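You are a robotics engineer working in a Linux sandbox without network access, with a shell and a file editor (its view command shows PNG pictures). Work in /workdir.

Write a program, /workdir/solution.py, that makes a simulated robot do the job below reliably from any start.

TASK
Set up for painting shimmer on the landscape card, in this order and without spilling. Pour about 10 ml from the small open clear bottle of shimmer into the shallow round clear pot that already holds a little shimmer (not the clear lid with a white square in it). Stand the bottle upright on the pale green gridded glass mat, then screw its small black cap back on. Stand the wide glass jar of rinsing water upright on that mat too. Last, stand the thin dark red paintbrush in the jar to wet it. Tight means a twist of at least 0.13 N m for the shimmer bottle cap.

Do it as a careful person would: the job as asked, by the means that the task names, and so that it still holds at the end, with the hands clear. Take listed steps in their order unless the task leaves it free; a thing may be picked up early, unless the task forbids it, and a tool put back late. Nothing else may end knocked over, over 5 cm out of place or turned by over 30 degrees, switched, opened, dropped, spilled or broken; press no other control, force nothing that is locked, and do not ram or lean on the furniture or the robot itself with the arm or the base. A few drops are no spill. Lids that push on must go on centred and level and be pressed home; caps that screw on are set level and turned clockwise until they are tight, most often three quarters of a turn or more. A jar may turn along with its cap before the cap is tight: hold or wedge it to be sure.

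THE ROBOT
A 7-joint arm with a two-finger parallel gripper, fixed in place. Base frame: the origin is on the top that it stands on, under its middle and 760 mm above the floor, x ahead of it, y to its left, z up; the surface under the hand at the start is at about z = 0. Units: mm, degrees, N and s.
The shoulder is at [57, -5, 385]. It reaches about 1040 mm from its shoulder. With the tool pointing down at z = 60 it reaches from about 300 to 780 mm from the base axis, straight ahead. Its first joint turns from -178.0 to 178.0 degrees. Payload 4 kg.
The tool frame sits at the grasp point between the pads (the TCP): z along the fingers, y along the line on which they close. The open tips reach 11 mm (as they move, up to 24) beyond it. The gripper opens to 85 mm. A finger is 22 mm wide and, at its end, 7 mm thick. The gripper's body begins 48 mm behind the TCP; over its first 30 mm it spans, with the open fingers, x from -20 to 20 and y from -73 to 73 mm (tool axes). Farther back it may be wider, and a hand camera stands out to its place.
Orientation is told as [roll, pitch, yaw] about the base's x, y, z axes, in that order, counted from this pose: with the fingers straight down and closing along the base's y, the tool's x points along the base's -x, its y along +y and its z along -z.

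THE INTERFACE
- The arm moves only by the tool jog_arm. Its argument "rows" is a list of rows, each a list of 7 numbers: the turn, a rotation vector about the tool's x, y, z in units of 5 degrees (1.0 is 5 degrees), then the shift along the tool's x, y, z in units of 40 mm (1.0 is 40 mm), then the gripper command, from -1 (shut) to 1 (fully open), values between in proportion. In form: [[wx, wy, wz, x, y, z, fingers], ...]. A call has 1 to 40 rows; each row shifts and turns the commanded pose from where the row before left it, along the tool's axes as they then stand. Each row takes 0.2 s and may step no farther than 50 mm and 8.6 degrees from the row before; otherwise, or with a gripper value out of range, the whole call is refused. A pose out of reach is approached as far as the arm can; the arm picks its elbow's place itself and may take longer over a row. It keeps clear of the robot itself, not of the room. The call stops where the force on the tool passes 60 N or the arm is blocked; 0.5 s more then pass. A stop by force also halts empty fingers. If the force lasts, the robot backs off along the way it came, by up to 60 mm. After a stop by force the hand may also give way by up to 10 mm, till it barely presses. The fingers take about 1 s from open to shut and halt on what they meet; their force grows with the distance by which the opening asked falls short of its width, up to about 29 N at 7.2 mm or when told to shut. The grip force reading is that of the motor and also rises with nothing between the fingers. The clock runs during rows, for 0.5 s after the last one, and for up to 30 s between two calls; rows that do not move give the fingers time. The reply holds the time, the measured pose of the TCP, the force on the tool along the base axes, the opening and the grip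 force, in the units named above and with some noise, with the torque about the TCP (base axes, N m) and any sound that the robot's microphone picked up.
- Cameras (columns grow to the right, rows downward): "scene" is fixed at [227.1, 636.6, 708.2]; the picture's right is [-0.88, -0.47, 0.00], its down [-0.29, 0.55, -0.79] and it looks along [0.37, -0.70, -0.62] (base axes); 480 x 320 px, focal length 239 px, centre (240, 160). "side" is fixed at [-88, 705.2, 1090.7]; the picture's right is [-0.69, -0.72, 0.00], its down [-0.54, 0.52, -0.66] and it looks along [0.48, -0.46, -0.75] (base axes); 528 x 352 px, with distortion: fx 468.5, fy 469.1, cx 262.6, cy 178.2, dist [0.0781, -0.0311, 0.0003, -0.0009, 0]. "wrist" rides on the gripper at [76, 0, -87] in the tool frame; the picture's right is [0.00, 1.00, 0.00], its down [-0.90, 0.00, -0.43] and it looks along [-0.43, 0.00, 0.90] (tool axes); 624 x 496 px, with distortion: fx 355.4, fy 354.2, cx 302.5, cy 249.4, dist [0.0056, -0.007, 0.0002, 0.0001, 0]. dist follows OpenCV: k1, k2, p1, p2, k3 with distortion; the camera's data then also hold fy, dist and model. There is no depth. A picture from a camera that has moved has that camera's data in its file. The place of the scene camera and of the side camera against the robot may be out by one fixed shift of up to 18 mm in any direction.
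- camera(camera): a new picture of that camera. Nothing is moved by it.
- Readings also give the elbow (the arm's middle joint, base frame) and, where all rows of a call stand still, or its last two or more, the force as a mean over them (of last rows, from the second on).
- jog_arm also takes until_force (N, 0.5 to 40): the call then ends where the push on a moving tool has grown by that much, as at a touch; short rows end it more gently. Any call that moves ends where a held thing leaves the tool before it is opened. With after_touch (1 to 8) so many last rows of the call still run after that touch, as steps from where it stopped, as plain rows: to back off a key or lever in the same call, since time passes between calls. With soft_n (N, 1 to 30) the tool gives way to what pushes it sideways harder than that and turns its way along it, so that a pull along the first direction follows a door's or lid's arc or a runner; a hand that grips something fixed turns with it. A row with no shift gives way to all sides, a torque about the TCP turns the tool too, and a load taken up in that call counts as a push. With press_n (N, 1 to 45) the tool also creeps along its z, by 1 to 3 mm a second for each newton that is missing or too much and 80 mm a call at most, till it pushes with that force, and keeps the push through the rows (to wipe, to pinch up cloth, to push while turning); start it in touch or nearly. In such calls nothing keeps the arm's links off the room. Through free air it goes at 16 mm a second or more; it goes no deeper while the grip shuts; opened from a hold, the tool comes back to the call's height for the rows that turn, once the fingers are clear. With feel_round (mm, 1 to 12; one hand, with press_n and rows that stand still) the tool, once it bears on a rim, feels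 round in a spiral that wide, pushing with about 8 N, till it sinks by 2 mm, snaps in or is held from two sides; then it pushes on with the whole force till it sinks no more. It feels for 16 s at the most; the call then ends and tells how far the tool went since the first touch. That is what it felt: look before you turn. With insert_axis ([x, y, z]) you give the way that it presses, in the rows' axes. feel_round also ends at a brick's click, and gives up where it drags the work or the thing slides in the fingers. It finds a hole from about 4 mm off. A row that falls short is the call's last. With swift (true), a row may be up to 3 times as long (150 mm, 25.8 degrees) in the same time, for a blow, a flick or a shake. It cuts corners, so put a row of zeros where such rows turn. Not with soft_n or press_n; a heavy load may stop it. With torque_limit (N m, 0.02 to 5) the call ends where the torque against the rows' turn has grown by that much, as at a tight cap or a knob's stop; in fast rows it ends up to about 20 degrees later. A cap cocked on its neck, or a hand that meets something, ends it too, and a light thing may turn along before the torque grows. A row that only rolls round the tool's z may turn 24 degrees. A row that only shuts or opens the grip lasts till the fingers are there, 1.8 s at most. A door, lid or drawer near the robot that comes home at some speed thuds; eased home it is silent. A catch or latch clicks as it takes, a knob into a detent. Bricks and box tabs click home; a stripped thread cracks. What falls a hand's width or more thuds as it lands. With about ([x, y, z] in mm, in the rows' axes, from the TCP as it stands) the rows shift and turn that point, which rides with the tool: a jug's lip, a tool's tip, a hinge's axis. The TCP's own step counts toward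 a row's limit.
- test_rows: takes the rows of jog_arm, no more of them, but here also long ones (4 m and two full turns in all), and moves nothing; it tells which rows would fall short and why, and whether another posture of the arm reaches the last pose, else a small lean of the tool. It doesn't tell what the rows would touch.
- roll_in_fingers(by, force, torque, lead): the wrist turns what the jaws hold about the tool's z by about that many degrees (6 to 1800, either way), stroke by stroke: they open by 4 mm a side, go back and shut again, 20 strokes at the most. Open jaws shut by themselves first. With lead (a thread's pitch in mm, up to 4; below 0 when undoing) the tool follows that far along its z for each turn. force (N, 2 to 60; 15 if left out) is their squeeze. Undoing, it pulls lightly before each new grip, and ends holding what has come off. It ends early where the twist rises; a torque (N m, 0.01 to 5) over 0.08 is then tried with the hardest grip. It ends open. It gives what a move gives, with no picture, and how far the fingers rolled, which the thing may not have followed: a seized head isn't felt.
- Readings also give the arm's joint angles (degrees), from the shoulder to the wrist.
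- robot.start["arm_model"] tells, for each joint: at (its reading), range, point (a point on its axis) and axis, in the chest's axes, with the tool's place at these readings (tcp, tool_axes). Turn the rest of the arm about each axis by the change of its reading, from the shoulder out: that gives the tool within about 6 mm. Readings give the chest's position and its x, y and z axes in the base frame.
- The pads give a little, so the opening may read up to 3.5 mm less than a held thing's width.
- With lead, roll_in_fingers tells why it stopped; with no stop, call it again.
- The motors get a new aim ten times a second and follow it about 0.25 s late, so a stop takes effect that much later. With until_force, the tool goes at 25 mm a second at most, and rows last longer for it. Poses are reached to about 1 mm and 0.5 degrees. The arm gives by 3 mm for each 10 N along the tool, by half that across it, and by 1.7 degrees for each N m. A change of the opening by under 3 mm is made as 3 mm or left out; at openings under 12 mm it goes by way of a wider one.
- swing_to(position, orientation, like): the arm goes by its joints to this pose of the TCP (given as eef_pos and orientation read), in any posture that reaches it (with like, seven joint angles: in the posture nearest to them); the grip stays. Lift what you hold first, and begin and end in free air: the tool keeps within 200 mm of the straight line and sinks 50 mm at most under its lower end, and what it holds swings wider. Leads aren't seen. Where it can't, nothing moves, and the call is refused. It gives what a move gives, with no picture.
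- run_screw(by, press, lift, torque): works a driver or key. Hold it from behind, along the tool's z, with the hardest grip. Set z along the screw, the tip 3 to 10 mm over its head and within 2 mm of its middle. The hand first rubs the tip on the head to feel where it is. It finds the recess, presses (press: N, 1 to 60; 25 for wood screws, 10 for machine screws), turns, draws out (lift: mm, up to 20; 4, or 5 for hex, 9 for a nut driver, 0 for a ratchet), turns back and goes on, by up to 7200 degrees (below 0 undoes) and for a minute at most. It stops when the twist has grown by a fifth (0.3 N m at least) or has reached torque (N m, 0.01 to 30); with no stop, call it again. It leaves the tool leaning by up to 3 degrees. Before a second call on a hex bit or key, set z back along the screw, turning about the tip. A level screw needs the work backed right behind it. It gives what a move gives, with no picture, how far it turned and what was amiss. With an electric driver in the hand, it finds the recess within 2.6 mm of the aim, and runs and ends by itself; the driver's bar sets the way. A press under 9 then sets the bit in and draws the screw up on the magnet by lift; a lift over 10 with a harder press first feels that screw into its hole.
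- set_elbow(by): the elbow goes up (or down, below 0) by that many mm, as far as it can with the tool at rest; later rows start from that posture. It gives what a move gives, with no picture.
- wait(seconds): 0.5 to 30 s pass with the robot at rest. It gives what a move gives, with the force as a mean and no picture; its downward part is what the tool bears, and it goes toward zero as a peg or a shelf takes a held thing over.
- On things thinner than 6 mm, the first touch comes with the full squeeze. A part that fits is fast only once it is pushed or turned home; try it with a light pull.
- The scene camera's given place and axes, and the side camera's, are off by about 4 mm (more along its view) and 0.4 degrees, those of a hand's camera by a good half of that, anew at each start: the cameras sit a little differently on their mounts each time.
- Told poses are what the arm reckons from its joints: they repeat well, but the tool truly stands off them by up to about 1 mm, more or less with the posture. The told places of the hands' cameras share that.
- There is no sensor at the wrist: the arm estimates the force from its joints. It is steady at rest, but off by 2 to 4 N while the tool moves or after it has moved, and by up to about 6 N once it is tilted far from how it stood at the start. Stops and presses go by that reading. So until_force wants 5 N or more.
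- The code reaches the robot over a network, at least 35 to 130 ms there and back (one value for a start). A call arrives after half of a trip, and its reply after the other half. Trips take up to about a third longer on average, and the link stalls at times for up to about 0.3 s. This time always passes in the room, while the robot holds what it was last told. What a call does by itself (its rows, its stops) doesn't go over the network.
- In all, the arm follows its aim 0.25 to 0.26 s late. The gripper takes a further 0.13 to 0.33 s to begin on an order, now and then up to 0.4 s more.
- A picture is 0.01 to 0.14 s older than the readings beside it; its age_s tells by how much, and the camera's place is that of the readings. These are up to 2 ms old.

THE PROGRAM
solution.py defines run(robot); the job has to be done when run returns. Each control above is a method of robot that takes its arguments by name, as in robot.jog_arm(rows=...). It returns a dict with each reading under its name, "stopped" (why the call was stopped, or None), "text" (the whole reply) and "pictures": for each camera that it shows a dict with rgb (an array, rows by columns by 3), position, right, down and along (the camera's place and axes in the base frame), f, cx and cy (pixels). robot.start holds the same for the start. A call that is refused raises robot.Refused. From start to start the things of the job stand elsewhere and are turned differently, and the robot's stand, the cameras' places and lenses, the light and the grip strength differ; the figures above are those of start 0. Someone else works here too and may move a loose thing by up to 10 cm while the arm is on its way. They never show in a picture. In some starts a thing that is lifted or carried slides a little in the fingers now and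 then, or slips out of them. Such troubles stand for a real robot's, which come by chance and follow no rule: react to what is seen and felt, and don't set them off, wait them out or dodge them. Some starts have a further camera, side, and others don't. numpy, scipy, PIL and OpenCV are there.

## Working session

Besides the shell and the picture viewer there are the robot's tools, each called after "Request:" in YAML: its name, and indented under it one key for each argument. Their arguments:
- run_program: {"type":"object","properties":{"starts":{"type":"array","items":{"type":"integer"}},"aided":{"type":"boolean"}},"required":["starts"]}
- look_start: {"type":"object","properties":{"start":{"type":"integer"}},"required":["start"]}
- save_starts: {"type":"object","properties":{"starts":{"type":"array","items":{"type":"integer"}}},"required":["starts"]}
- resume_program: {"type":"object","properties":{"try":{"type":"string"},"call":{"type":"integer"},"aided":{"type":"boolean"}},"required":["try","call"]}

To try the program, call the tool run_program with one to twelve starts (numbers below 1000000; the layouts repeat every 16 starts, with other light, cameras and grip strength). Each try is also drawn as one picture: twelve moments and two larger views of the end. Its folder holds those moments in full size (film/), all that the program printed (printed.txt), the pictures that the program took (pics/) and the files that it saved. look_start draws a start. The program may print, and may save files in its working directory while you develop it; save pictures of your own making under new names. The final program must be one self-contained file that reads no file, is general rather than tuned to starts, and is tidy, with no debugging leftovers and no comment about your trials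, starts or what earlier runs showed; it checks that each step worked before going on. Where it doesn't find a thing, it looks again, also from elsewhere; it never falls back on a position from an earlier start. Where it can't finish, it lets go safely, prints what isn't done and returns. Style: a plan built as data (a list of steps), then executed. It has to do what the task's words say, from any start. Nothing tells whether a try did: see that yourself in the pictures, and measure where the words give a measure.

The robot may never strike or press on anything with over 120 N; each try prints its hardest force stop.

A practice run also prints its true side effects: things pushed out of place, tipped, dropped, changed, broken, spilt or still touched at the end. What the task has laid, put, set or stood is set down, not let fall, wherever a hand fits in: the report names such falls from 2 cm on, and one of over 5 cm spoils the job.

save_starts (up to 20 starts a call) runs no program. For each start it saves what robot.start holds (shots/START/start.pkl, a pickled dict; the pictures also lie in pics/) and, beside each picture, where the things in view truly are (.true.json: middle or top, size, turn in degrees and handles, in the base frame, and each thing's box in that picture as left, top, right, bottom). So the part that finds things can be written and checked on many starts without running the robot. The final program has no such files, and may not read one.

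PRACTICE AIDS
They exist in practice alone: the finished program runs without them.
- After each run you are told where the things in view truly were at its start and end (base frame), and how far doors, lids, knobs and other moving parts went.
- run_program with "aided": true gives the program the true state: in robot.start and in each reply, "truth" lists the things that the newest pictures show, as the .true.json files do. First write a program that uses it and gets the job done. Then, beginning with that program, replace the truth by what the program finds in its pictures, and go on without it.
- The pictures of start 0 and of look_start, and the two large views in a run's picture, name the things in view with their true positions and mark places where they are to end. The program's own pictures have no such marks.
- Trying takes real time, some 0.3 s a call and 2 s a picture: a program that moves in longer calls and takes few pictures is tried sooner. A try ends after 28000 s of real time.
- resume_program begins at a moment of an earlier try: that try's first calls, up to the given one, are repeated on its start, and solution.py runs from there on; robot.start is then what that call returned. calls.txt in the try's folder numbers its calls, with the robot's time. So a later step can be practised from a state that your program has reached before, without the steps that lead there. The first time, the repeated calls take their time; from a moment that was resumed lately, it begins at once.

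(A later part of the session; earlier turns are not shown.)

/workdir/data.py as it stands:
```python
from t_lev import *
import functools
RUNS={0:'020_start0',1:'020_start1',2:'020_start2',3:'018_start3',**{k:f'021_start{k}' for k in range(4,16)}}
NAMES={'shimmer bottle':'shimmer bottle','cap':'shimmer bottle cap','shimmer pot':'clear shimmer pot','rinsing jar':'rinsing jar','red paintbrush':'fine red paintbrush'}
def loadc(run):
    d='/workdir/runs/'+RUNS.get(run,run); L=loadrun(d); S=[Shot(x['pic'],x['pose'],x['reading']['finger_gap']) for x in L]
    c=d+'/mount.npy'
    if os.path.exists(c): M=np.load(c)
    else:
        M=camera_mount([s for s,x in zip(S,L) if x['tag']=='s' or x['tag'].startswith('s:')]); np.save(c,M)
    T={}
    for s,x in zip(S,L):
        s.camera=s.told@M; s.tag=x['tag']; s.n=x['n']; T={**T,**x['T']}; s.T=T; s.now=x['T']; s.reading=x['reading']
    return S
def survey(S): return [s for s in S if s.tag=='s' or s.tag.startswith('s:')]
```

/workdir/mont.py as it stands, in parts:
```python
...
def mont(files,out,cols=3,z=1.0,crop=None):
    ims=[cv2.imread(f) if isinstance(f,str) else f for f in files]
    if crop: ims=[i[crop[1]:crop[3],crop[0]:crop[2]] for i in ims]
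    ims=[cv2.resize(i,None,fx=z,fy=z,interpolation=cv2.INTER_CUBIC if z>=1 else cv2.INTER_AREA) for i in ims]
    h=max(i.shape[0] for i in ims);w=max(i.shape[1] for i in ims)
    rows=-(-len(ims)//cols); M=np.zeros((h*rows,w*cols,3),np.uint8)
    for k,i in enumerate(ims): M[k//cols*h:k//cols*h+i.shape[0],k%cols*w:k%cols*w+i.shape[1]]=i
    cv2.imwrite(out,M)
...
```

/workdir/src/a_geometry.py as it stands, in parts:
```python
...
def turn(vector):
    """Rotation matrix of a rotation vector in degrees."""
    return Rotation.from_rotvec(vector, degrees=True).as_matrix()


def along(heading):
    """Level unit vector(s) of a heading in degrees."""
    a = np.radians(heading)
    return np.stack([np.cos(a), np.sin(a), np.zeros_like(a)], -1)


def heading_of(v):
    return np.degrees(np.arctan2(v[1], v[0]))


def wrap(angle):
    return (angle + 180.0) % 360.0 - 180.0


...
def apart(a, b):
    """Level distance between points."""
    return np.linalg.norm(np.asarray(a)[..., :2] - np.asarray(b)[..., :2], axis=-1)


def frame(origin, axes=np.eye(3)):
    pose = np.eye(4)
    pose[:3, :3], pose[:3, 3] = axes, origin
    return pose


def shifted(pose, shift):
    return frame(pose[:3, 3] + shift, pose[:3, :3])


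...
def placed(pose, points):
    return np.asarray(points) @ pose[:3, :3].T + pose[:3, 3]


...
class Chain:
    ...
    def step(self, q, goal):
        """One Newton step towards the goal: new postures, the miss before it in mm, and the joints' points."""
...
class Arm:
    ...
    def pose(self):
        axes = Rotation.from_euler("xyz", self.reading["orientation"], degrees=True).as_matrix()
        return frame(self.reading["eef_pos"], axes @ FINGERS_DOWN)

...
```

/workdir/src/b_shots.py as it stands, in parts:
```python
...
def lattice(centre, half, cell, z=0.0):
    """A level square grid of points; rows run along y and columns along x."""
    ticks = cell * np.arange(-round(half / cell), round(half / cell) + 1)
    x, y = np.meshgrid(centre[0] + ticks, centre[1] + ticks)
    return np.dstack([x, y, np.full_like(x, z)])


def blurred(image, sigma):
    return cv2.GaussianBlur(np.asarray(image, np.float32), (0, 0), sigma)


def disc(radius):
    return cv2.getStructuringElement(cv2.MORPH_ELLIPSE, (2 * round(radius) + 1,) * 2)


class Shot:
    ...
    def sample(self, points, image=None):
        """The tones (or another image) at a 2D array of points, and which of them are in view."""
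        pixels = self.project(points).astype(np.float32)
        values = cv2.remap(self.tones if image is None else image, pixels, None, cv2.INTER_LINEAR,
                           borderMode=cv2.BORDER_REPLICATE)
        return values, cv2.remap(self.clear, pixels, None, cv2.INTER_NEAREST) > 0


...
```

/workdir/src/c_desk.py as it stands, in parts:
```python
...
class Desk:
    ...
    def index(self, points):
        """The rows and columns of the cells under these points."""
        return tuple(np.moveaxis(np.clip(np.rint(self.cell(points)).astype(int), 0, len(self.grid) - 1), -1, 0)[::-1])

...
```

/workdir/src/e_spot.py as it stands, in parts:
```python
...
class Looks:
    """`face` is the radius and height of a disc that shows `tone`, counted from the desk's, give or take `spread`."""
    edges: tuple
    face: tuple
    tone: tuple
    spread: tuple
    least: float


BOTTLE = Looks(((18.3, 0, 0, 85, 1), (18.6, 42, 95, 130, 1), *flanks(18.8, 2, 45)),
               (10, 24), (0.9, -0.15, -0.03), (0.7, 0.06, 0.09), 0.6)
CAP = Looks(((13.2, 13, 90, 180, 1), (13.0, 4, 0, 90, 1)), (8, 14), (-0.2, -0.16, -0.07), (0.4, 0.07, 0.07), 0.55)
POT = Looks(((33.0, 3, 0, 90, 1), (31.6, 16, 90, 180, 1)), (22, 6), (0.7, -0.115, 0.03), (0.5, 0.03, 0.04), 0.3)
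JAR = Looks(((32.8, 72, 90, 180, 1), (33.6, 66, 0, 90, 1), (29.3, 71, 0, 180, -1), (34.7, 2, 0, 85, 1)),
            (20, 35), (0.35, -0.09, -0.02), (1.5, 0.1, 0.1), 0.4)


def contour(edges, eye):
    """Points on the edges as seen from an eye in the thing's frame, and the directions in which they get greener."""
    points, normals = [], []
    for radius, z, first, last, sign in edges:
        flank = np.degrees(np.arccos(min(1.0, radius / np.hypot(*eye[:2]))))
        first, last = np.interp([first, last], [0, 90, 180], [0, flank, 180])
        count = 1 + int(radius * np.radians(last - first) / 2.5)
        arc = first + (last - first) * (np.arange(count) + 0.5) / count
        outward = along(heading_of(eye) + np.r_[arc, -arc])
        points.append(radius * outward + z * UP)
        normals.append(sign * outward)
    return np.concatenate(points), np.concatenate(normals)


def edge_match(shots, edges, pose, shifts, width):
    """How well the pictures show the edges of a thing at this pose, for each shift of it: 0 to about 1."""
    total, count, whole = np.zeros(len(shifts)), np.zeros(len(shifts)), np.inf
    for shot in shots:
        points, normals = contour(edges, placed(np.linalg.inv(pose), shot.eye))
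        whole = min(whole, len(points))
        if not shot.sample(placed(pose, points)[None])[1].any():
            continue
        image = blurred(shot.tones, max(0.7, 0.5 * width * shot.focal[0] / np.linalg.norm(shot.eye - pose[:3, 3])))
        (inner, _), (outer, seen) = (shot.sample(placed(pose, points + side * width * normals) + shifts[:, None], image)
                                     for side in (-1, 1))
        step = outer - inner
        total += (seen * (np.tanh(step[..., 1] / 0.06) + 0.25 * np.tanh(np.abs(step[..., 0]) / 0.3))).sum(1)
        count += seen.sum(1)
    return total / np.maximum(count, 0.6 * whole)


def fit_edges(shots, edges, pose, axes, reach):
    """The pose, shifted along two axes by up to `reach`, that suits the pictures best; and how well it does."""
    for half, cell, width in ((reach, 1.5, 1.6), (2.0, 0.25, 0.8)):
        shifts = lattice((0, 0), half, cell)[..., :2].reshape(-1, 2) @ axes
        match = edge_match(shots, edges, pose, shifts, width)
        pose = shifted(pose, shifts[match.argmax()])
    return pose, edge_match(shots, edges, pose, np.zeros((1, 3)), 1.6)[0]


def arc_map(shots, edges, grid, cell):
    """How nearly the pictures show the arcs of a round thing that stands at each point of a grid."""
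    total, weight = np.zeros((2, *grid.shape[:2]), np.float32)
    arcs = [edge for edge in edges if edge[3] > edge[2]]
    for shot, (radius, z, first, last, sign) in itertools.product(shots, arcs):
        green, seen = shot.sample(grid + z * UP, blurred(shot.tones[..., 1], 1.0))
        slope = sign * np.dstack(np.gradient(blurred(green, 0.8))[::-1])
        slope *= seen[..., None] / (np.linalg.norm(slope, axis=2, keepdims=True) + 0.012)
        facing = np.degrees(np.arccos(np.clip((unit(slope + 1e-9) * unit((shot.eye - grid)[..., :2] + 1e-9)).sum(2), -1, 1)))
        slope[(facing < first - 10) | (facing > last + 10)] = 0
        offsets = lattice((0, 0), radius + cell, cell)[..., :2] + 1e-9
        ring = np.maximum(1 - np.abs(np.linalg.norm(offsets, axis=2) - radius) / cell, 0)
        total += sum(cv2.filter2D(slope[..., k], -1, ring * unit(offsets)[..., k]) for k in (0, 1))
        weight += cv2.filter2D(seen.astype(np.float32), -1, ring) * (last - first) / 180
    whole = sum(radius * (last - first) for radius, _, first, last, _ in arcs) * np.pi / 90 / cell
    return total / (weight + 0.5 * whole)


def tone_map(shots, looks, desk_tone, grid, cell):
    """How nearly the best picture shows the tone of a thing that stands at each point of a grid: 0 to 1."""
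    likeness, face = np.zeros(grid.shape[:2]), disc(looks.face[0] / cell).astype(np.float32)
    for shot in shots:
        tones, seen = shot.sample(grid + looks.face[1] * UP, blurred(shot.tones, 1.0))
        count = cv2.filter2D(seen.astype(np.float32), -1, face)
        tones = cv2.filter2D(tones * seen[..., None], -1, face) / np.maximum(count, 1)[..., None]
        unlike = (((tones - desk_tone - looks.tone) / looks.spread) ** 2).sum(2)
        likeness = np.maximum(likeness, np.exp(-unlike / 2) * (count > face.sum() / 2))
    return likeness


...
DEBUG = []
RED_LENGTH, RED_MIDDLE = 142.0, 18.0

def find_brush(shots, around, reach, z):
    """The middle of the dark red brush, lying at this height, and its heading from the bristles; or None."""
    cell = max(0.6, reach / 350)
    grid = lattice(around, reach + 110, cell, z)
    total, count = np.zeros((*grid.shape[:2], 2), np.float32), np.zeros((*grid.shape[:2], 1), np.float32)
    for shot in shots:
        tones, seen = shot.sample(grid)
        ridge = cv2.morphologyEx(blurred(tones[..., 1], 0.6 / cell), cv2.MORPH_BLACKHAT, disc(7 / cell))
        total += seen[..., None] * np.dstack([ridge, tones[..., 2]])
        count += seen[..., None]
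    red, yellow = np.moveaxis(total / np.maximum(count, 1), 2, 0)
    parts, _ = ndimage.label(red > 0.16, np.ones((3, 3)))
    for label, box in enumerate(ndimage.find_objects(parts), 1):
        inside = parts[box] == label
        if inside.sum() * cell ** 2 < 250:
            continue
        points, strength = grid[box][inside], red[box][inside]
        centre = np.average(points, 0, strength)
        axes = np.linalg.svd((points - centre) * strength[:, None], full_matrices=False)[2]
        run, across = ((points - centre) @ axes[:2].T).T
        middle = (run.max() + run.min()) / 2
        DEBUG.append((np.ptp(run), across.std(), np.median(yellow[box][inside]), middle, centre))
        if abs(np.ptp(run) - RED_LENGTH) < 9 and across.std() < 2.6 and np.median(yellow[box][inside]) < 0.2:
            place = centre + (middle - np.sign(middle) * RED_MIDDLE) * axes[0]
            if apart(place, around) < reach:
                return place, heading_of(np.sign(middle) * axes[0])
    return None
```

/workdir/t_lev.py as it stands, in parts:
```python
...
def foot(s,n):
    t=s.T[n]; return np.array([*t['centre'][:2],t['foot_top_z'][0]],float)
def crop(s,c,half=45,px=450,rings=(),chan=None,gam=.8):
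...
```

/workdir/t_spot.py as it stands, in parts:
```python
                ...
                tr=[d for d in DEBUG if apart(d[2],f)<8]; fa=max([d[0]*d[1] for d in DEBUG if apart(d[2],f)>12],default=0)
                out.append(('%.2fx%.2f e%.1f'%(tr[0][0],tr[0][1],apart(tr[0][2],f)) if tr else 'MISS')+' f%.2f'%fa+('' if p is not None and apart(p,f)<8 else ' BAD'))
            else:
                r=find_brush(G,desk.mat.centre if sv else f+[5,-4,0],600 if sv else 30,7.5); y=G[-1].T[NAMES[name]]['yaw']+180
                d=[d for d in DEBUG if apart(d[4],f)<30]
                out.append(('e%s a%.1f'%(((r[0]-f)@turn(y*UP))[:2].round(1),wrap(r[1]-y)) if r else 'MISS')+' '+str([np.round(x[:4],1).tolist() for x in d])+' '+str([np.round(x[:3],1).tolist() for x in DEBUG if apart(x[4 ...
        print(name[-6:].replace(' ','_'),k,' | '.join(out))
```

View /workdir/tmp/m.png

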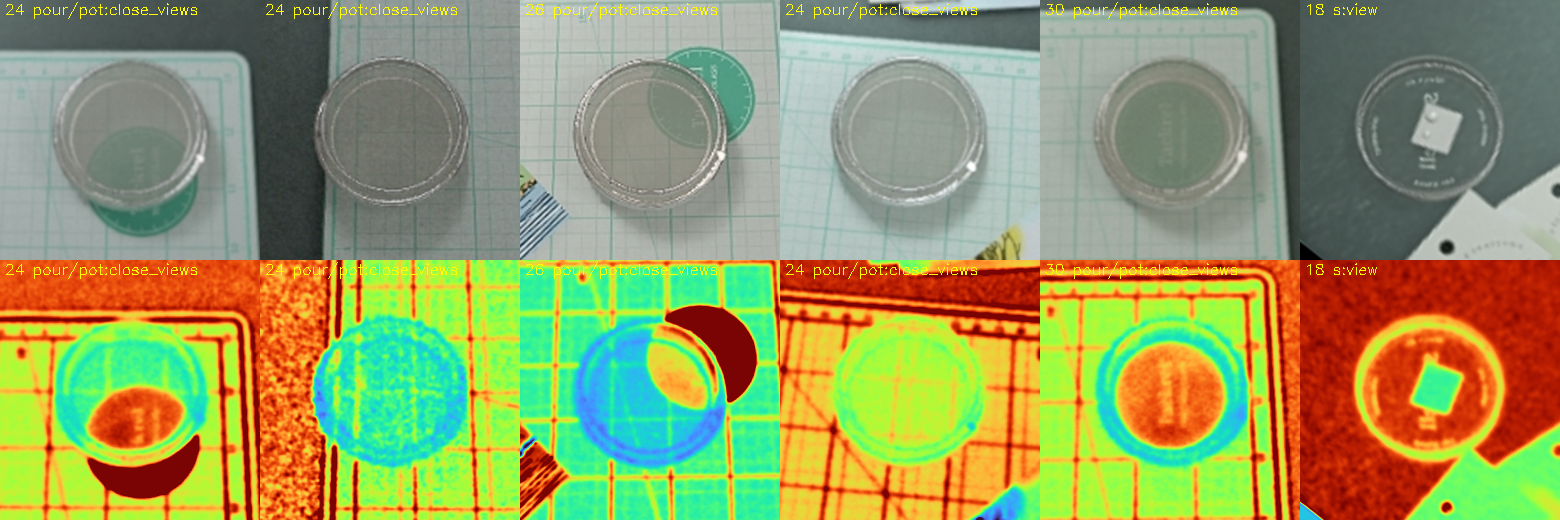

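```bash
cd /workdir && python - <<'EOF'
s=open('src/e_spot.py').read()
s=s.replace('''"""`face` is the radius and height of a disc that shows''','''"""`face` is the inner radius, outer radius and height of a ring that shows''')
s=s.replace("(10, 24), (0.9, -0.15, -0.03), (0.7, 0.06, 0.09), 0.6)","(0, 10, 24), (0.9, -0.15, -0.03), (0.7, 0.06, 0.09), 0.6)")
s=s.replace("(8, 14), (-0.2, -0.16, -0.07), (0.4, 0.07, 0.07), 0.55)","(0, 8, 14), (-0.25, -0.16, -0.07), (0.5, 0.07, 0.08), 0.55)")
s=s.replace("(22, 6), (0.7, -0.115, 0.03), (0.5, 0.03, 0.04), 0.3)","(24, 31, 10), (0.7, -0.12, 0.02), (0.5, 0.035, 0.04), 0.4)")
s=s.replace("(20, 35), (0.35","(0, 20, 35), (0.35")
s=s.replace('''    likeness, face = np.zeros(grid.shape[:2]), disc(looks.face[0] / cell).astype(np.float32)
''','''    inner, outer, z = looks.face
    radii = apart(lattice((0, 0), outer, cell), (0, 0))
    likeness, face = np.zeros(grid.shape[:2]), ((radii >= inner) & (radii <= outer)).astype(np.float32)
''').replace("grid + looks.face[1] * UP","grid + z * UP")
s=s.replace("np.tanh(step[..., 1] / 0.06)","np.tanh(step[..., 1] / contrast)")
s=s.replace('''    total, count, whole = np.zeros(len(shifts)), np.zeros(len(shifts)), np.inf
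''','''    total, count, whole = np.zeros(len(shifts)), np.zeros(len(shifts)), np.inf
    contrast = 0.03 if pose[2, 3] > MAT_TOP / 2 else 0.07
''')
a=s.index('def find_brush')
s=s[:a]+'''def find_brush(shots, desk, around, reach, z):
    """The middle of the dark red brush, lying at this height, and its heading from the bristles; or None."""
    cell = max(0.6, reach / 350)
    grid = lattice(around, reach + 110, cell, z)
    total, count = np.zeros((*grid.shape[:2], 4), np.float32), np.zeros((*grid.shape[:2], 1), np.float32)
    for shot in shots:
        tones, seen = shot.sample(grid)
        ridge = cv2.morphologyEx(blurred(tones[..., 1], 0.6 / cell), cv2.MORPH_BLACKHAT, disc(7 / cell))
        total += seen[..., None] * np.dstack([ridge, tones - desk.desk_tone])
        count += seen[..., None]
    ridge, _, green, yellow = np.moveaxis(total / np.maximum(count, 1), 2, 0)
    parts, _ = ndimage.label((ridge > 0.14) & (green < -0.25) & (yellow < 0.15), np.ones((3, 3)))
    for label, box in enumerate(ndimage.find_objects(parts), 1):
        inside = parts[box] == label
        if inside.sum() * cell ** 2 < 250:
            continue
        points, strength = grid[box][inside], ridge[box][inside]
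        centre = np.average(points, 0, strength)
        axes = np.linalg.svd((points - centre) * strength[:, None], full_matrices=False)[2]
        run, across = ((points - centre) @ axes[:2].T).T
        middle = centre + (run.max() + run.min()) / 2 * axes[0]
        if abs(np.ptp(run) - RED_LENGTH) < 10 and across.std() < 2.6 and apart(middle, around) < reach + RED_MIDDLE:
            ends = [ferrule_contrast(shots, middle + side * np.ptp(run) / 2 * axes[0], side * axes[0]) for side in (-1, 1)]
            DEBUG.append((np.ptp(run), across.std(), *ends, centre))
            handle = axes[0] * (1 if ends[0] > ends[1] else -1)
            return middle - RED_MIDDLE * handle, heading_of(handle)
    return None


def ferrule_contrast(shots, end, onward):
    """How much the line that goes on from an end of the red handle stands out from the ground on both its sides."""
    line = end + np.arange(3.0, 33.0)[:, None] * onward
    strip = line + np.array([-4.5, 0.0, 4.5])[:, None, None] * np.cross(UP, onward)
    contrasts = []
    for shot in shots:
        (left, middle, right), seen = shot.sample(strip, blurred(shot.tones, 0.7))
        standing_out = np.maximum(np.maximum(np.minimum(left, right) - middle, middle - np.maximum(left, right)), 0)
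        contrasts.extend(np.tanh(standing_out / [0.3, 0.06, 0.1]).sum(1)[seen.all(0)])
    return np.mean(contrasts) if contrasts else 0.4
'''
open('src/e_spot.py','w').write(s)
s=open('t_spot.py').read()
s=s.replace("find_brush(G,desk.mat","find_brush(G,desk,desk.mat").replace("np.round(x[:4],1)","np.round(x[:4],2)").replace("'%.2fx%.2f e%.1f'%(tr[0][0],tr[0][1],apart(tr[0][2],f))","'%.2fx%.2f'%(tr[0][0],tr[0][1])")
open('t_spot.py','w').write(s)
EOF
(python t_spot.py 'shimmer bottle,red paintbrush' | sort -k1,1 -s > tmp/a.txt &  python t_spot.py 'shimmer pot' | sort -k1,1 -s > tmp/b.txt; wait); cat tmp/a.txt tmp/b.txt
```

```text
bottle 0 1.05x1.00 f0.62 | 1.05x0.99 f0.53 | 1.11x1.00 f0.39 | 0.80x0.96 f0.35 | 0.77x0.98 f0.34
bottle 1 1.10x0.99 f0.56 | 1.08x0.98 f0.29 | 1.13x1.00 f0.21 | 0.70x0.99 f0.55 | 0.67x0.99 f0.49
bottle 2 1.04x1.00 f0.60 | 1.07x0.99 f0.61 | 1.14x1.00 f0.51 | 0.94x0.95 f0.24 | 0.61x0.77 f0.25 BAD
bottle 3 1.13x1.00 f0.60 | 1.05x1.00 f0.50 | 1.20x1.00 f0.51 | 0.67x0.98 f0.53 | 0.63x0.99 f0.51
bottle 4 1.03x0.99 f0.66 | 1.08x1.00 f0.60 | 1.18x0.99 f0.62 | 0.87x0.97 f0.48 | 0.93x0.98 f0.45
bottle 5 1.04x1.00 f0.57 | 1.10x0.97 f0.54 | 1.15x0.99 f0.53 | 0.76x0.97 f0.34
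bottle 6 1.09x1.00 f0.64 | 1.10x1.00 f0.59 | 1.16x0.99 f0.63 | 0.77x0.98 f0.36
bottle 7 1.13x0.97 f0.59 | 1.15x0.95 f0.38 | 1.19x0.97 f0.51 | 0.87x0.99 f0.22 | 0.94x0.97 f0.33
bottle 8 1.10x0.97 f0.60 | 1.08x0.98 f0.53 | 1.16x0.96 f0.58 | 0.74x0.92 f0.38 | 0.69x0.91 f0.46
bottle 9 1.12x0.99 f0.61 | 1.13x0.99 f0.41 | 1.16x0.95 f0.28 | 0.84x0.92 f0.28 | 0.79x0.97 f0.27
bottle 10 0.98x0.99 f0.59 | 1.04x1.00 f0.21 | 1.08x0.96 f0.00 | 0.72x0.98 f0.47 | 0.71x0.99 f0.34
bottle 11 1.06x0.98 f0.57 | 1.04x0.98 f0.51 | 1.10x0.97 f0.56 | 0.76x0.88 f0.25 | 0.65x0.86 f0.33 BAD
bottle 12 1.09x1.00 f0.57 | 0.98x1.00 f0.49 | 1.16x0.98 f0.54 | 0.57x0.98 f0.50 BAD | 0.49x0.98 f0.49 BAD
bottle 13 1.15x0.98 f0.61 | 1.12x1.00 f0.42 | 1.18x0.99 f0.28 | 0.87x0.95 f0.34 | 0.83x0.98 f0.35
bottle 14 0.92x0.99 f0.59 | 1.04x1.00 f0.33 | 0.99x0.96 f0.00 | 0.64x0.93 f0.55 BAD | 0.59x0.98 f0.53 BAD
bottle 15 1.12x0.97 f0.57 | 1.10x0.99 f0.45 | 1.19x0.95 f0.39 | 0.82x0.89 f0.22 | 0.77x0.96 f0.27
tbrush 0 e[-0.2 -0.6] a-0.3 [[139.23, 1.53, 0.33, 1.03]] []
tbrush 1 e[ 0.1 -0.6] a0.5 [[141.17, 1.66, 0.61, 1.16]] [] | e[-0.4 -0.2] a0.5 [[143.11, 1.52, 0.63, 1.14]] [] | e[-1.  -0.2] a0.5 [[143.66, 1.44, 0.6, 1.05]] []
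tbrush 2 e[-0.8  0.1] a-0.0 [[139.52, 1.63, 0.09, 0.81]] [] | e[0.1 0. ] a-0.2 [[142.05, 1.5, 0.09, 1.29]] []
tbrush 3 e[1.2 0.5] a-0.1 [[141.23, 1.54, 1.15, 0.07]] [] | e[0.2 0.2] a0.1 [[142.27, 1.5, 1.1, 0.13]] [] | e[-0.9  0.1] a0.2 [[143.52, 1.41, 0.07, 1.19]] []
tbrush 4 e[-0.5  1. ] a-0.2 [[141.07, 1.61, 0.08, 1.1]] []
tbrush 5 e[-0.9 -0.2] a-0.4 [[140.29, 1.42, 0.74, 0.1]] []
tbrush 6 e[-1.1  0.3] a-0.5 [[139.78, 1.48, 2.59, 0.13]] []
tbrush 7 e[-0.1 -0.3] a0.0 [[140.12, 1.55, 0.84, 0.14]] []
tbrush 8 e[-0.2 -0.7] a0.4 [[141.94, 1.46, 0.99, 0.24]] [] | e[-0.1 -0.8] a0.6 [[142.09, 1.39, 1.17, 0.18]] [] | e[-0.8  0.1] a0.4 [[143.52, 1.37, 1.09, 0.45]] []
tbrush 9 e[-0.7 -0.6] a-0.4 [[140.63, 1.48, 0.37, 1.01]] [] | e[-0.3 -0.6] a-0.5 [[142.22, 1.5, 0.36, 1.04]] [] | e[-0.7 -0.6] a-0.3 [[143.08, 1.4, 0.42, 1.33]] []
tbrush 10 e[ 1.8 -2.1] a-0.1 [[142.57, 1.56, 0.71, 0.98]] [] | e[-0.5  0.6] a-0.3 [[142.5, 1.37, 0.82, 1.32]] [] | e[-0.7 -0.1] a-0.3 [[142.89, 1.36, 0.76, 1.29]] []
tbrush 11 e[-0.5 -0.1] a-0.1 [[140.29, 1.48, 0.14, 1.08]] [] | e[-0.3 -0.2] a-0.3 [[141.14, 1.42, 0.15, 1.24]] [] | e[-1.1 -0.2] a-0.3 [[143.67, 1.45, 0.24, 0.89]] []
tbrush 12 e[-1.2 -1.3] a0.3 [[139.53, 1.44, 0.45, 0.83]] [] | e[-1.2 -0.1] a0.3 [[142.86, 1.39, 0.47, 1.64]] [] | e[-1.7  0. ] a0.1 [[143.82, 1.41, 0.87, 1.33]] []
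tbrush 13 e[ 0.7 -0.5] a-0.3 [[141.05, 1.55, 1.11, 0.1]] [] | e[ 1.1 -0.6] a-0.7 [[142.52, 1.41, 1.43, 0.08]] [] | e[-0.7 -0.5] a-0.5 [[144.92, 1.41, 1.01, 0.11]] []
tbrush 14 e[-0.5  0.6] a-0.4 [[141.04, 1.59, 0.93, 0.45]] [] | e[-0.7  0.7] a0.0 [[142.19, 1.48, 0.98, 0.55]] [] | e[-1.1  0.3] a-0.2 [[143.4, 1.44, 1.16, 0.62]] []
tbrush 15 e[-1.4  0.5] a-0.0 [[140.37, 1.47, 0.31, 0.83]] [] | e[-0.3  0. ] a-0.3 [[140.86, 1.43, 0.2, 1.37]] [] | e[-1.2 -0.2] a-0.1 [[143.82, 1.45, 0.34, 1.2]] []
er_pot 0 0.93x0.98 f0.41 | 1.01x0.97 f0.43
er_pot 1 0.85x0.90 f0.40 | 1.03x0.92 f0.26
er_pot 2 0.99x0.97 f0.36 | 1.05x0.99 f0.33
er_pot 3 0.76x0.93 f0.36 | 0.98x0.95 f0.20
er_pot 4 0.91x0.97 f0.40 | 0.99x0.97 f0.20
er_pot 5 0.93x0.96 f0.42 | 0.99x0.95 f0.24
er_pot 6 0.91x0.99 f0.42 | 1.00x1.00 f0.25
er_pot 7 0.95x0.86 f0.37 | 0.99x0.91 f0.19
er_pot 8 0.97x0.94 f0.43 | 1.05x0.91 f0.37
er_pot 9 0.95x0.95 f0.41 | 0.98x0.97 f0.25
er_pot 10 0.73x0.80 f0.39 | 1.03x0.76 f0.20
er_pot 11 0.91x0.97 f0.35 | 0.99x0.96 f0.37
er_pot 12 0.64x0.91 f0.37 | 1.02x0.86 f0.23
er_pot 13 0.95x0.96 f0.43 | 1.03x0.88 f0.23
er_pot 14 0.82x0.95 f0.38 | 1.05x0.94 f0.28
er_pot 15 0.83x0.90 f0.39 | 0.98x0.92 f0.13
```

```bash
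cd /workdir && python - <<'EOF'
s=open('src/e_spot.py').read()
a=s.index('def contour'); b=s.index('def arc_map')
s=s[:a]+'''def contour(edges, eye):
    """Points on the edges as seen from an eye in the thing's frame, and the directions in which they get greener.

    Points of the left and the right side alternate.
    """
    points, normals = [], []
    for radius, z, first, last, sign in edges:
        flank = np.degrees(np.arccos(min(1.0, radius / np.hypot(*eye[:2]))))
        first, last = np.interp([first, last], [0, 90, 180], [0, flank, 180])
        count = 1 + int(radius * np.radians(last - first) / 2.5)
        arc = first + (last - first) * (np.arange(count) + 0.5) / count
        outward = along(heading_of(eye) + np.outer(arc, [1, -1]).ravel())
        points.append(radius * outward + z * UP)
        normals.append(sign * outward)
    return np.concatenate(points), np.concatenate(normals)


def edge_steps(shot, edges, pose, shifts, width):
    """How clearly a picture shows each edge point (about 1 at best) for each shift of the pose, and which are in view."""
    points, normals = contour(edges, placed(np.linalg.inv(pose), shot.eye))
    image = blurred(shot.tones, max(0.7, 0.5 * width * shot.focal[0] / np.linalg.norm(shot.eye - pose[:3, 3])))
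    (inner, _), (outer, seen) = (shot.sample(placed(pose, points + side * width * normals) + shifts[:, None], image)
                                 for side in (-1, 1))
    step, contrast = outer - inner, 0.03 if pose[2, 3] > MAT_TOP / 2 else 0.07
    return seen * (np.tanh(step[..., 1] / contrast) + 0.25 * np.tanh(np.abs(step[..., 0]) / 0.3)), seen


def fit_edges(shots, edges, pose, axes, reach):
    """The pose, shifted along two axes by up to `reach`, that suits the pictures best; and how well both sides do."""
    shots = [shot for shot in shots if shot.sample(placed(pose, contour(edges, np.ones(3) * 99)[0])[None])[1].mean() > 0.2]
    if not shots:
        return pose, 0.0
    for half, cell, width in ((reach, 1.5, 1.6), (2.0, 0.25, 0.8)):
        shifts = lattice((0, 0), half, cell)[..., :2].reshape(-1, 2) @ axes
        steps, seen = (np.hstack(parts) for parts in zip(*(edge_steps(shot, edges, pose, shifts, width) for shot in shots)))
        pose = shifted(pose, shifts[(steps.sum(1) / (seen.sum(1) + 10)).argmax()])
    total, count = 0.0, 0
    for shot in shots:
        steps, seen = (part.reshape(-1, 2) for part in edge_steps(shot, edges, pose, np.zeros((1, 3)), 1.6))
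        total, count = total + steps[seen.all(1)].sum(0).min(), count + seen.all(1).sum()
    return pose, total / max(count, 0.5 * len(steps))


'''+s[b:]
a=s.index('def ferrule_contrast')
s=s[:a]+'''def ferrule_contrast(shots, end, onward):
    """How clearly a grey ferrule and then dark bristles go on from an end of the red handle."""
    contrast = 0.0
    for first, last, tone, scale in ((3, 20, 1, 0.04), (25, 30, 0, 0.3)):
        line = end + np.arange(first, last, 0.5)[:, None] * onward
        strip = line + np.array([-4.5, -1.0, 0.0, 1.0, 4.5])[:, None, None] * np.cross(UP, onward)
        cuts = [tones[:, seen.all(0), tone] for tones, seen in (shot.sample(strip) for shot in shots)]
        dips = [np.minimum(cut[0], cut[4]) - cut[1:4].mean(0) for cut in cuts]
        contrast += np.tanh(np.median(np.concatenate([*dips, [0.0]])) / scale)
    return contrast
'''
s=s.replace("(0.5, 0.035, 0.04), 0.4)","(0.5, 0.035, 0.04), 0.45)")
open('src/e_spot.py','w').write(s)
s=open('t_spot.py').read()
s=s.replace("""out.append(('e%s a%.1f'%(((r[0]-f)@turn(y*UP))[:2].round(1),wrap(r[1]-y)) if r else 'MISS')+' '+str([np.round(x[:4],2).tolist() for x in d])+' '+str([np.round(x[:3],1).tolist() for x in DEBUG if apart(x[4],f)>=30 and x[1]<4 and x[0]>100]))""","""out.append(('a%.0f'%wrap(r[1]-y) if r else 'MISS')+' '+str([np.round(x[2:4],2).tolist() for x in d]))""")
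open('t_spot.py','w').write(s)
EOF
(python t_spot.py 'shimmer bottle,red paintbrush,cap' | sort -k1,1 -s > tmp/a.txt &  python t_spot.py 'shimmer pot,rinsing jar' | sort -k1,1 -s > tmp/b.txt; wait); cat tmp/a.txt tmp/b.txt
```

```text
bottle 0 1.02x1.00 f0.42 | 1.03x0.99 f0.44 | 1.09x1.00 f0.29 | 0.74x0.96 f0.27 | 0.70x0.98 f0.28
bottle 1 1.10x0.99 f0.45 | 1.07x0.98 f0.18 | 1.11x1.00 f0.10 | 0.49x0.99 f0.43 BAD | 0.42x0.99 f0.45 BAD
bottle 2 1.04x1.00 f0.48 | 1.05x0.99 f0.37 | 1.12x1.00 f0.28 | 0.91x0.95 f0.20 | 0.44x0.77 f0.17 BAD
bottle 3 1.12x1.00 f0.46 | 1.04x1.00 f0.46 | 1.20x1.00 f0.48 | 0.45x0.98 f0.40 BAD | 0.45x0.99 f0.32 BAD
bottle 4 1.02x0.99 f0.40 | 1.07x1.00 f0.39 | 1.17x0.99 f0.47 | 0.76x0.97 f0.41 | 0.83x0.98 f0.27
bottle 5 1.03x1.00 f0.41 | 1.09x0.97 f0.28 | 1.13x0.99 f0.34 | 0.56x0.97 f0.26 BAD
bottle 6 1.08x1.00 f0.50 | 1.09x1.00 f0.35 | 1.15x0.99 f0.40 | 0.67x0.98 f0.29
bottle 7 1.12x0.97 f0.47 | 1.14x0.95 f0.28 | 1.16x0.97 f0.26 | 0.84x0.99 f0.19 | 0.89x0.97 f0.19
bottle 8 1.10x0.97 f0.53 | 1.07x0.98 f0.36 | 1.14x0.96 f0.33 | 0.49x0.92 f0.34 BAD | 0.57x0.91 f0.44 BAD
bottle 9 1.10x0.99 f0.46 | 1.09x0.99 f0.37 | 1.13x0.95 f0.21 | 0.77x0.92 f0.21 | 0.73x0.97 f0.17
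bottle 10 0.97x0.99 f0.55 | 1.03x1.00 f0.11 | 1.06x0.96 f0.00 | 0.55x0.98 f0.26 BAD | 0.63x0.99 f0.33
bottle 11 1.04x0.98 f0.43 | 1.04x0.98 f0.32 | 1.09x0.97 f0.40 | 0.66x0.88 f0.23 BAD | 0.55x0.86 f0.29 BAD
bottle 12 1.08x1.00 f0.39 | 0.91x1.00 f0.43 | 1.16x0.98 f0.52 | 0.34x0.98 f0.40 BAD | 0.24x0.98 f0.46 BAD
bottle 13 1.13x0.98 f0.50 | 1.11x1.00 f0.40 | 1.18x0.99 f0.11 | 0.81x0.95 f0.22 | 0.76x0.98 f0.21
bottle 14 0.90x0.99 f0.42 | 1.02x1.00 f0.20 | 0.97x0.96 f0.00 | 0.36x0.93 f0.34 BAD | 0.36x0.98 f0.44 BAD
bottle 15 1.09x0.97 f0.47 | 1.10x0.99 f0.24 | 1.18x0.95 f0.37 | 0.76x0.89 f0.15 | 0.59x0.96 f0.14 BAD
cap 0 0.85x0.98 f0.24 | 1.03x0.99 f0.00 | 1.02x0.84 f0.00
cap 1 0.88x0.97 f0.16 | 1.03x0.99 f0.00 | 1.05x0.92 f0.00
cap 2 0.80x0.98 f0.26 | 1.02x0.98 f0.00 | 1.06x0.92 f0.00
cap 3 0.87x0.99 f0.28 | 1.03x0.99 f0.00 | 1.06x0.90 f0.00
cap 4 1.00x0.95 f0.32 | 1.01x0.97 f0.00 | 1.05x0.91 f0.00
cap 5 0.88x0.98 f0.22 | 1.00x0.99 f0.00
cap 6 0.89x1.00 f0.25 | 1.02x1.00 f0.00
cap 7 0.78x1.00 f0.25 | 1.00x0.98 f0.00 | 1.04x0.94 f0.04
cap 8 0.73x0.98 f0.32 | 1.01x0.99 f0.00 | 1.05x0.86 f0.00
cap 9 0.78x1.00 f0.25 | 1.02x1.00 f0.00 | 1.05x0.97 f0.00
cap 10 0.77x1.00 f0.30 | 1.04x0.99 f0.00 | 1.07x0.91 f0.00
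cap 11 0.76x0.96 f0.32 | 0.96x0.95 f0.00 | 1.03x0.95 f0.00
cap 12 0.85x0.99 f0.19 | 0.99x0.99 f0.05 | 1.04x0.90 f0.12
cap 13 0.91x0.98 f0.26 | 1.02x0.98 f-0.02 | 1.04x0.97 f0.11
cap 14 0.76x0.97 f0.31 | 1.02x0.99 f0.00 | 1.01x0.81 f0.00
cap 15 0.83x0.99 f0.32 | 1.02x0.99 f0.00 | 1.04x0.90 f0.00
tbrush 0 a-0 [[-0.06, 1.88]]
tbrush 1 a0 [[-0.97, 1.91]] | a1 [[-1.14, 1.9]] | a1 [[-1.02, 1.85]]
tbrush 2 a-0 [[-0.16, 1.66]] | a-0 [[-0.09, 1.91]]
tbrush 3 a-0 [[1.91, -0.48]] | a0 [[1.88, -0.54]] | a0 [[-0.52, 1.64]]
tbrush 4 a-0 [[-0.02, 1.9]]
tbrush 5 a-0 [[1.48, -0.22]]
tbrush 6 a-1 [[1.81, -0.2]]
tbrush 7 a0 [[1.55, -0.2]]
tbrush 8 a0 [[1.83, -0.49]] | a1 [[1.88, -0.43]] | a0 [[1.86, -0.56]]
tbrush 9 a-0 [[-0.32, 1.9]] | a-1 [[-0.19, 1.89]] | a-0 [[-0.42, 1.94]]
tbrush 10 a-0 [[-1.2, 1.85]] | a-0 [[0.85, 1.91]] | a-0 [[0.04, 1.84]]
tbrush 11 a-0 [[-0.28, 1.71]] | a-0 [[-0.18, 1.84]] | a-0 [[-0.29, 1.73]]
tbrush 12 a0 [[0.3, 1.29]] | a0 [[-0.08, 1.66]] | a0 [[0.51, 1.4]]
tbrush 13 a-0 [[0.33, -0.1]] | a-1 [[1.89, -0.12]] | a-1 [[1.67, -0.15]]
tbrush 14 a-0 [[1.85, -1.0]] | a0 [[1.87, -0.87]] | a-0 [[1.84, -1.15]]
tbrush 15 a-0 [[-0.71, 1.75]] | a-0 [[-0.71, 1.9]] | a-0 [[-0.9, 1.9]]
er_pot 0 0.90x0.98 f0.33 | 0.98x0.97 f0.27
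er_pot 1 0.76x0.90 f0.27 | 1.01x0.92 f0.20
er_pot 2 0.96x0.97 f0.24 | 1.03x0.99 f0.31
er_pot 3 0.69x0.93 f0.32 | 0.97x0.95 f0.11
er_pot 4 0.88x0.97 f0.22 | 0.98x0.97 f0.20
er_pot 5 0.93x0.96 f0.25 | 0.97x0.95 f0.23
er_pot 6 0.90x0.99 f0.27 | 1.00x1.00 f0.24
er_pot 7 0.92x0.86 f0.31 | 0.91x0.91 f0.14
er_pot 8 0.95x0.94 f0.27 | 1.02x0.91 f0.30
er_pot 9 0.93x0.95 f0.34 | 0.96x0.97 f0.19
er_pot 10 0.63x0.80 f0.31 | 0.99x0.76 f0.20
er_pot 11 0.89x0.97 f0.31 | 0.97x0.96 f0.14
er_pot 12 0.45x0.91 f0.25 BAD | 1.02x0.86 f0.18
er_pot 13 0.94x0.96 f0.31 | 1.01x0.88 f0.19
er_pot 14 0.78x0.95 f0.21 | 1.03x0.94 f0.27
er_pot 15 0.78x0.90 f0.24 | 0.95x0.92 f0.09
ng_jar 0 0.57x0.94 f0.15 | 0.52x0.93 f0.05 | 0.52x0.95 f0.13
ng_jar 1 0.90x0.99 f0.18 | 0.67x0.95 f0.13 | 0.92x0.98 f0.09 | 0.95x0.98 f0.11
ng_jar 2 0.88x0.98 f0.23 | 0.68x0.96 f0.09 | 1.12x0.96 f0.07 | 0.75x0.94 f0.22
ng_jar 3 0.64x0.98 f0.16 | 0.53x0.97 f0.13 | 0.67x0.98 f0.07 | 0.73x0.97 f0.15 | 0.66x0.92 f0.14
ng_jar 4 1.00x1.00 f0.22
ng_jar 5 0.66x0.97 f0.19
ng_jar 6 0.72x0.99 f0.22
ng_jar 7 0.70x0.97 f0.19 | 0.59x0.96 f0.14 | 0.96x0.97 f0.07
ng_jar 8 0.93x0.98 f0.23 | 0.77x0.99 f0.24 | 1.11x0.92 f0.16 | 0.82x0.87 f0.11 | 0.83x0.96 f0.11
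ng_jar 9 0.88x0.99 f0.23 | 0.64x0.97 f0.10 | 0.85x0.96 f0.13 | 0.77x0.96 f0.18 | 0.67x0.96 f0.13
ng_jar 10 0.78x0.99 f0.21 | 0.71x0.97 f0.10 | 1.08x0.95 f0.12 | 0.73x0.94 f0.13 | 0.65x0.92 f0.19
ng_jar 11 0.87x0.99 f0.31 | 0.72x0.99 f0.14 | 1.09x0.94 f0.17 | 0.82x0.87 f0.12 | 0.75x0.97 f0.12
ng_jar 12 0.89x0.99 f0.20 | 0.77x0.97 f0.19 | 1.15x0.94 f0.11 | 0.93x0.97 f0.16 | 0.60x0.92 f0.22
ng_jar 13 0.98x0.98 f0.24 | 0.77x0.95 f0.18 | 1.12x0.96 f0.11 | 0.56x0.97 f0.21 | 0.54x0.99 f0.19
ng_jar 14 0.86x0.99 f0.19 | 0.62x0.98 f0.13 | 1.12x0.93 f0.24 | 0.62x0.95 f0.15 | 0.58x0.99 f0.15
ng_jar 15 0.86x0.98 f0.19 | 0.67x0.97 f0.11 | 1.12x0.95 f0.09 | 0.63x0.96 f0.19 | 0.63x0.94 f0.16
```

```bash
cd /workdir && python - <<'EOF'
from data import *
ims=[]
for ch in (None,1):
  for k in (3,8,12,14):
    for s in [s for s in loadc(k) if s.tag.startswith('stand_bottle/')]: ims.append(crop(s,foot(s,'shimmer bottle')+37*UP,45,230,chan=ch))
for k in (3,8,12,14):
    S=loadc(k)
    for s in [s for s in S if s.tag.startswith('screw_cap:regrasp')][:2]: ims.append(crop(s,foot(s,'shimmer bottle')+55*UP,45,230))
mont(ims,'tmp/m.png',8)
EOF
```

```text
(no output)
```

View /workdir/tmp/m.png

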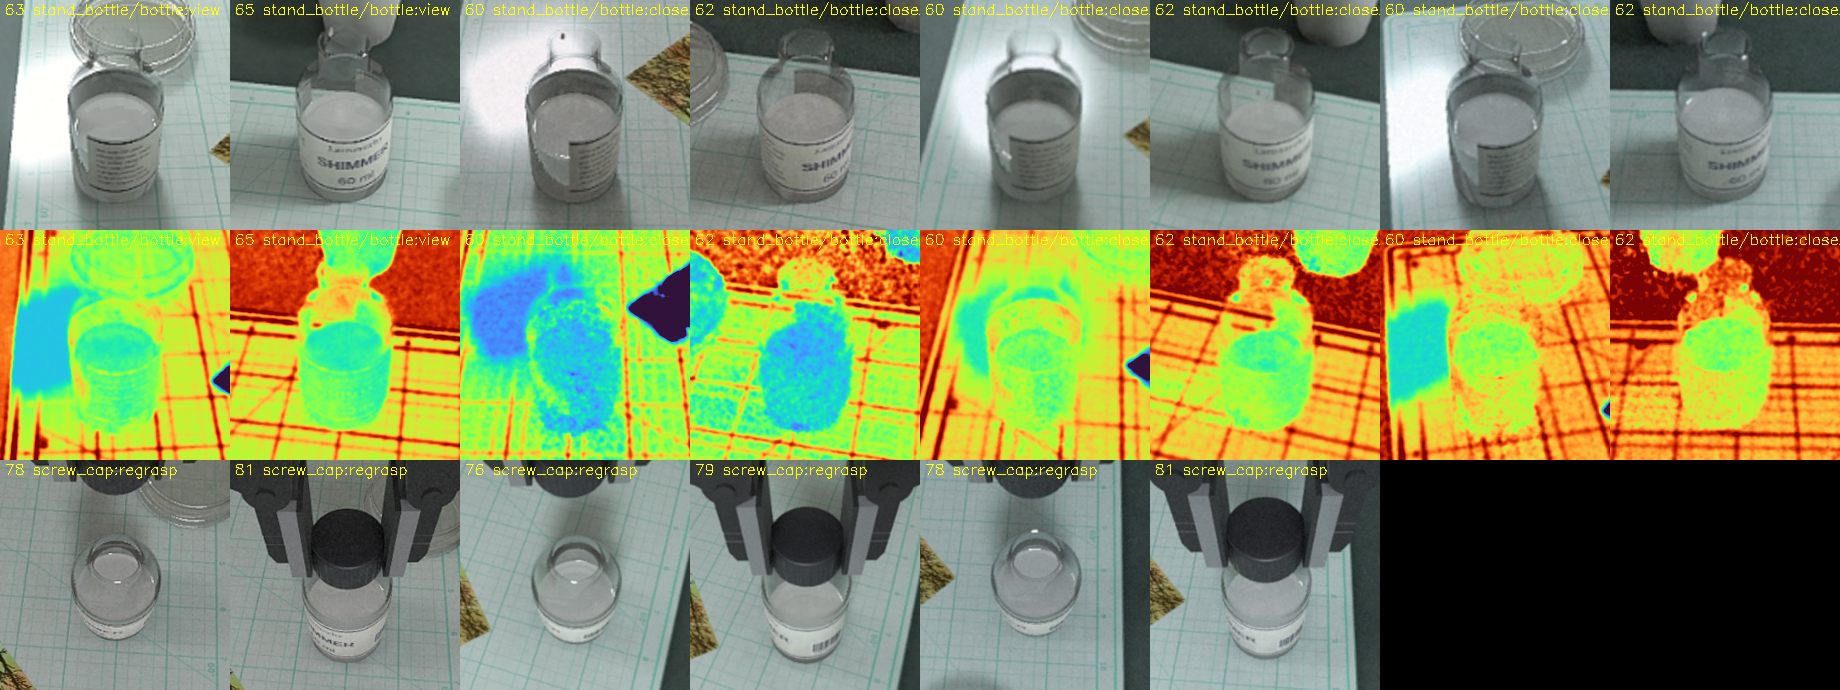

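```bash
cd /workdir && python - <<'EOF'
s=open('src/e_spot.py').read()
s=s.replace('''    step, contrast = outer - inner, 0.03 if pose[2, 3] > MAT_TOP / 2 else 0.07
    return seen * (np.tanh(step[..., 1] / contrast) + 0.25 * np.tanh(np.abs(step[..., 0]) / 0.3)), seen
''','''    brighter, greener, _ = np.moveaxis(outer - inner, 2, 0)
    on_mat = pose[2, 3] > MAT_TOP / 2
    step = greener / 0.04 + np.maximum(brighter, 0) / 0.25 if on_mat else greener / 0.07
    return seen * (np.tanh(step) + 0.25 * np.tanh(np.abs(brighter) / 0.3)), seen
''')
open('src/e_spot.py','w').write(s)
EOF
cat > t_hand.py <<'EOF'
from t_spot import *
np.set_printoptions(suppress=True,linewidth=200)
HELD_CAP=((13.0,0.3,0,70,1),(12.8,13.7,120,180,1))
A=[];B=[];ims=[]
for k in RUNS:
    S=loadc(k); G=[s for s in S if s.tag=='screw_cap:regrasp']; row=[]
    for i,s in enumerate(G):
        t=s.T[NAMES['cap']]; c=np.array(t['centre'])-7*UP; R=s.tool[:3,:3]
        if t['tilt']>3: continue
        p,m=fit_edges([s],HELD_CAP,frame(c+R@[2,0,-2]),R.T[[0,2]],6); e=(p[:3,3]-c)@R; A.append([e[0],e[2],m]); row.append(e[[0,2]].round(1).tolist()+[round(m,2)])
        if i==0:
            f=foot(s,NAMES['shimmer bottle']); f[2]=5; p,m=fit_edges([s],BOTTLE.edges,frame(f+[2,2,0]),np.eye(3)[:2],6); eb=(p[:3,3]-f)@R; ec=(c-s.tool[:3,3])@R; B.append([eb[0],eb[1],eb[1]+ec[1],m]); row.insert(0,('B',eb[:2].round(1).tolist(),round(m,2)))
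    print(k,row[:5])
print(np.mean(A,0).round(2),np.std(A,0).round(2),np.mean(B,0).round(2),np.std(B,0).round(2))
EOF
python t_hand.py | sed 's/np.float64//g' & python t_spot.py 'shimmer bottle,shimmer pot' | sort -k1,1 -s; wait
```

```text
0 []
1 []
2 []
3 []
4 [('B', [1.5, 0.6], (0.79)), [2.5, -9.5, (1.22)], [-1.5, 2.0, (1.09)], [-2.2, 2.0, (0.93)], [-3.5, 4.0, (1.08)]]
5 []
6 []
7 [('B', [-0.9, -0.5], (0.96)), [-4.5, 5.5, (1.25)], [-1.5, 2.0, (1.24)], [-0.5, 1.3, (1.23)], [-2.0, 3.8, (1.24)]]
8 [('B', [-0.2, -0.3], (0.91)), [-2.2, 1.5, (1.24)], [-2.0, 2.8, (1.24)]]
9 [('B', [-0.2, -0.0], (0.98)), [-2.3, 1.8, (1.25)], [-1.8, 1.0, (1.24)]]
10 [('B', [0.2, 0.5], (0.96)), [4.7, -3.0, (0.44)], [-5.5, -5.0, (0.79)]]
11 [('B', [-1.9, 1.1], (0.94)), [-3.8, 4.7, np.float32(0.81)], [-1.7, 2.0, np.float32(0.83)]]
12 [('B', [-0.9, -0.3], (0.94)), [-2.3, 2.8, (1.25)], [-2.5, 2.5, (1.24)]]
13 [('B', [0.6, -0.4], (0.92)), [-1.5, 1.3, (1.24)], [-2.0, 3.8, (1.24)], [-1.8, 3.5, (1.24)]]
14 [('B', [-2.2, -0.2], (0.97)), [-3.7, 3.2, (1.24)], [-2.5, 2.5, (1.24)], [-2.0, 2.0, (1.24)]]
15 [('B', [0.1, -0.2], (0.96)), [-2.5, 4.0, np.float32(1.04)], [-2.2, 2.8, np.float32(1.04)]]
[-1.93  1.77  1.13] [1.86 2.97 0.2 ] [-0.41  0.03 -0.14  0.93] [1.05 0.5  0.56 0.05]
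bottle 0 1.02x1.00 f0.42 | 1.03x0.99 f0.44 | 1.09x1.00 f0.29 | 0.91x0.96 f0.27 | 0.84x0.98 f0.29
bottle 1 1.10x0.99 f0.45 | 1.07x0.98 f0.18 | 1.11x1.00 f0.10 | 0.95x0.99 f0.43 | 0.99x0.99 f0.45
bottle 2 1.04x1.00 f0.51 | 1.05x0.99 f0.37 | 1.12x1.00 f0.28 | 1.03x0.95 f0.21 | 0.83x0.77 f0.22
bottle 3 1.12x1.00 f0.54 | 1.04x1.00 f0.46 | 1.20x1.00 f0.48 | 0.99x0.98 f0.40 | 0.94x0.99 f0.40
bottle 4 1.02x0.99 f0.40 | 1.07x1.00 f0.39 | 1.17x0.99 f0.47 | 0.90x0.97 f0.41 | 0.89x0.98 f0.28
bottle 5 1.03x1.00 f0.41 | 1.09x0.97 f0.28 | 1.13x0.99 f0.34 | 0.76x0.97 f0.26
bottle 6 1.08x1.00 f0.50 | 1.09x1.00 f0.35 | 1.15x0.99 f0.40 | 1.01x0.98 f0.28
bottle 7 1.12x0.97 f0.47 | 1.14x0.95 f0.28 | 1.16x0.97 f0.26 | 1.00x0.99 f0.21 | 1.04x0.97 f0.18
bottle 8 1.10x0.97 f0.50 | 1.07x0.98 f0.36 | 1.14x0.96 f0.33 | 0.97x0.92 f0.34 | 0.83x0.91 f0.44
bottle 9 1.10x0.99 f0.49 | 1.09x0.99 f0.37 | 1.13x0.95 f0.21 | 1.00x0.92 f0.26 | 0.95x0.97 f0.22
bottle 10 0.97x0.99 f0.55 | 1.03x1.00 f0.11 | 1.06x0.96 f0.00 | 1.03x0.98 f0.32 | 0.85x0.99 f0.35
bottle 11 1.04x0.98 f0.43 | 1.04x0.98 f0.32 | 1.09x0.97 f0.40 | 0.93x0.88 f0.27 | 0.82x0.86 f0.34
bottle 12 1.08x1.00 f0.39 | 0.91x1.00 f0.43 | 1.16x0.98 f0.52 | 0.92x0.98 f0.40 | 0.84x0.98 f0.46
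bottle 13 1.13x0.98 f0.54 | 1.11x1.00 f0.40 | 1.18x0.99 f0.11 | 0.98x0.95 f0.24 | 1.01x0.98 f0.23
bottle 14 0.90x0.99 f0.47 | 1.02x1.00 f0.20 | 0.97x0.96 f0.00 | 0.93x0.93 f0.45 | 0.95x0.98 f0.51
bottle 15 1.09x0.97 f0.47 | 1.10x0.99 f0.24 | 1.18x0.95 f0.37 | 0.94x0.89 f0.19 | 1.02x0.96 f0.19
er_pot 0 0.93x0.98 f0.33 | 0.98x0.97 f0.26
er_pot 1 0.85x0.90 f0.27 | 1.00x0.92 f0.29
er_pot 2 0.97x0.97 f0.24 | 1.02x0.99 f0.31
er_pot 3 0.83x0.93 f0.32 | 0.98x0.95 f0.12
er_pot 4 0.91x0.97 f0.22 | 0.93x0.97 f0.23
er_pot 5 0.93x0.96 f0.25 | 0.96x0.95 f0.23
er_pot 6 0.92x0.99 f0.27 | 0.98x1.00 f0.23
er_pot 7 0.91x0.86 f0.31 | 0.98x0.91 f0.14
er_pot 8 0.97x0.94 f0.27 | 1.00x0.91 f0.30
er_pot 9 0.93x0.95 f0.34 | 0.98x0.97 f0.19
er_pot 10 0.74x0.80 f0.31 | 0.96x0.76 f0.24
er_pot 11 0.94x0.97 f0.31 | 0.96x0.96 f0.17
er_pot 12 0.72x0.91 f0.25 | 1.03x0.86 f0.16
er_pot 13 0.93x0.96 f0.31 | 1.00x0.88 f0.19
er_pot 14 0.82x0.95 f0.21 | 1.02x0.94 f0.27
er_pot 15 0.78x0.90 f0.24 | 0.95x0.92 f0.09
```

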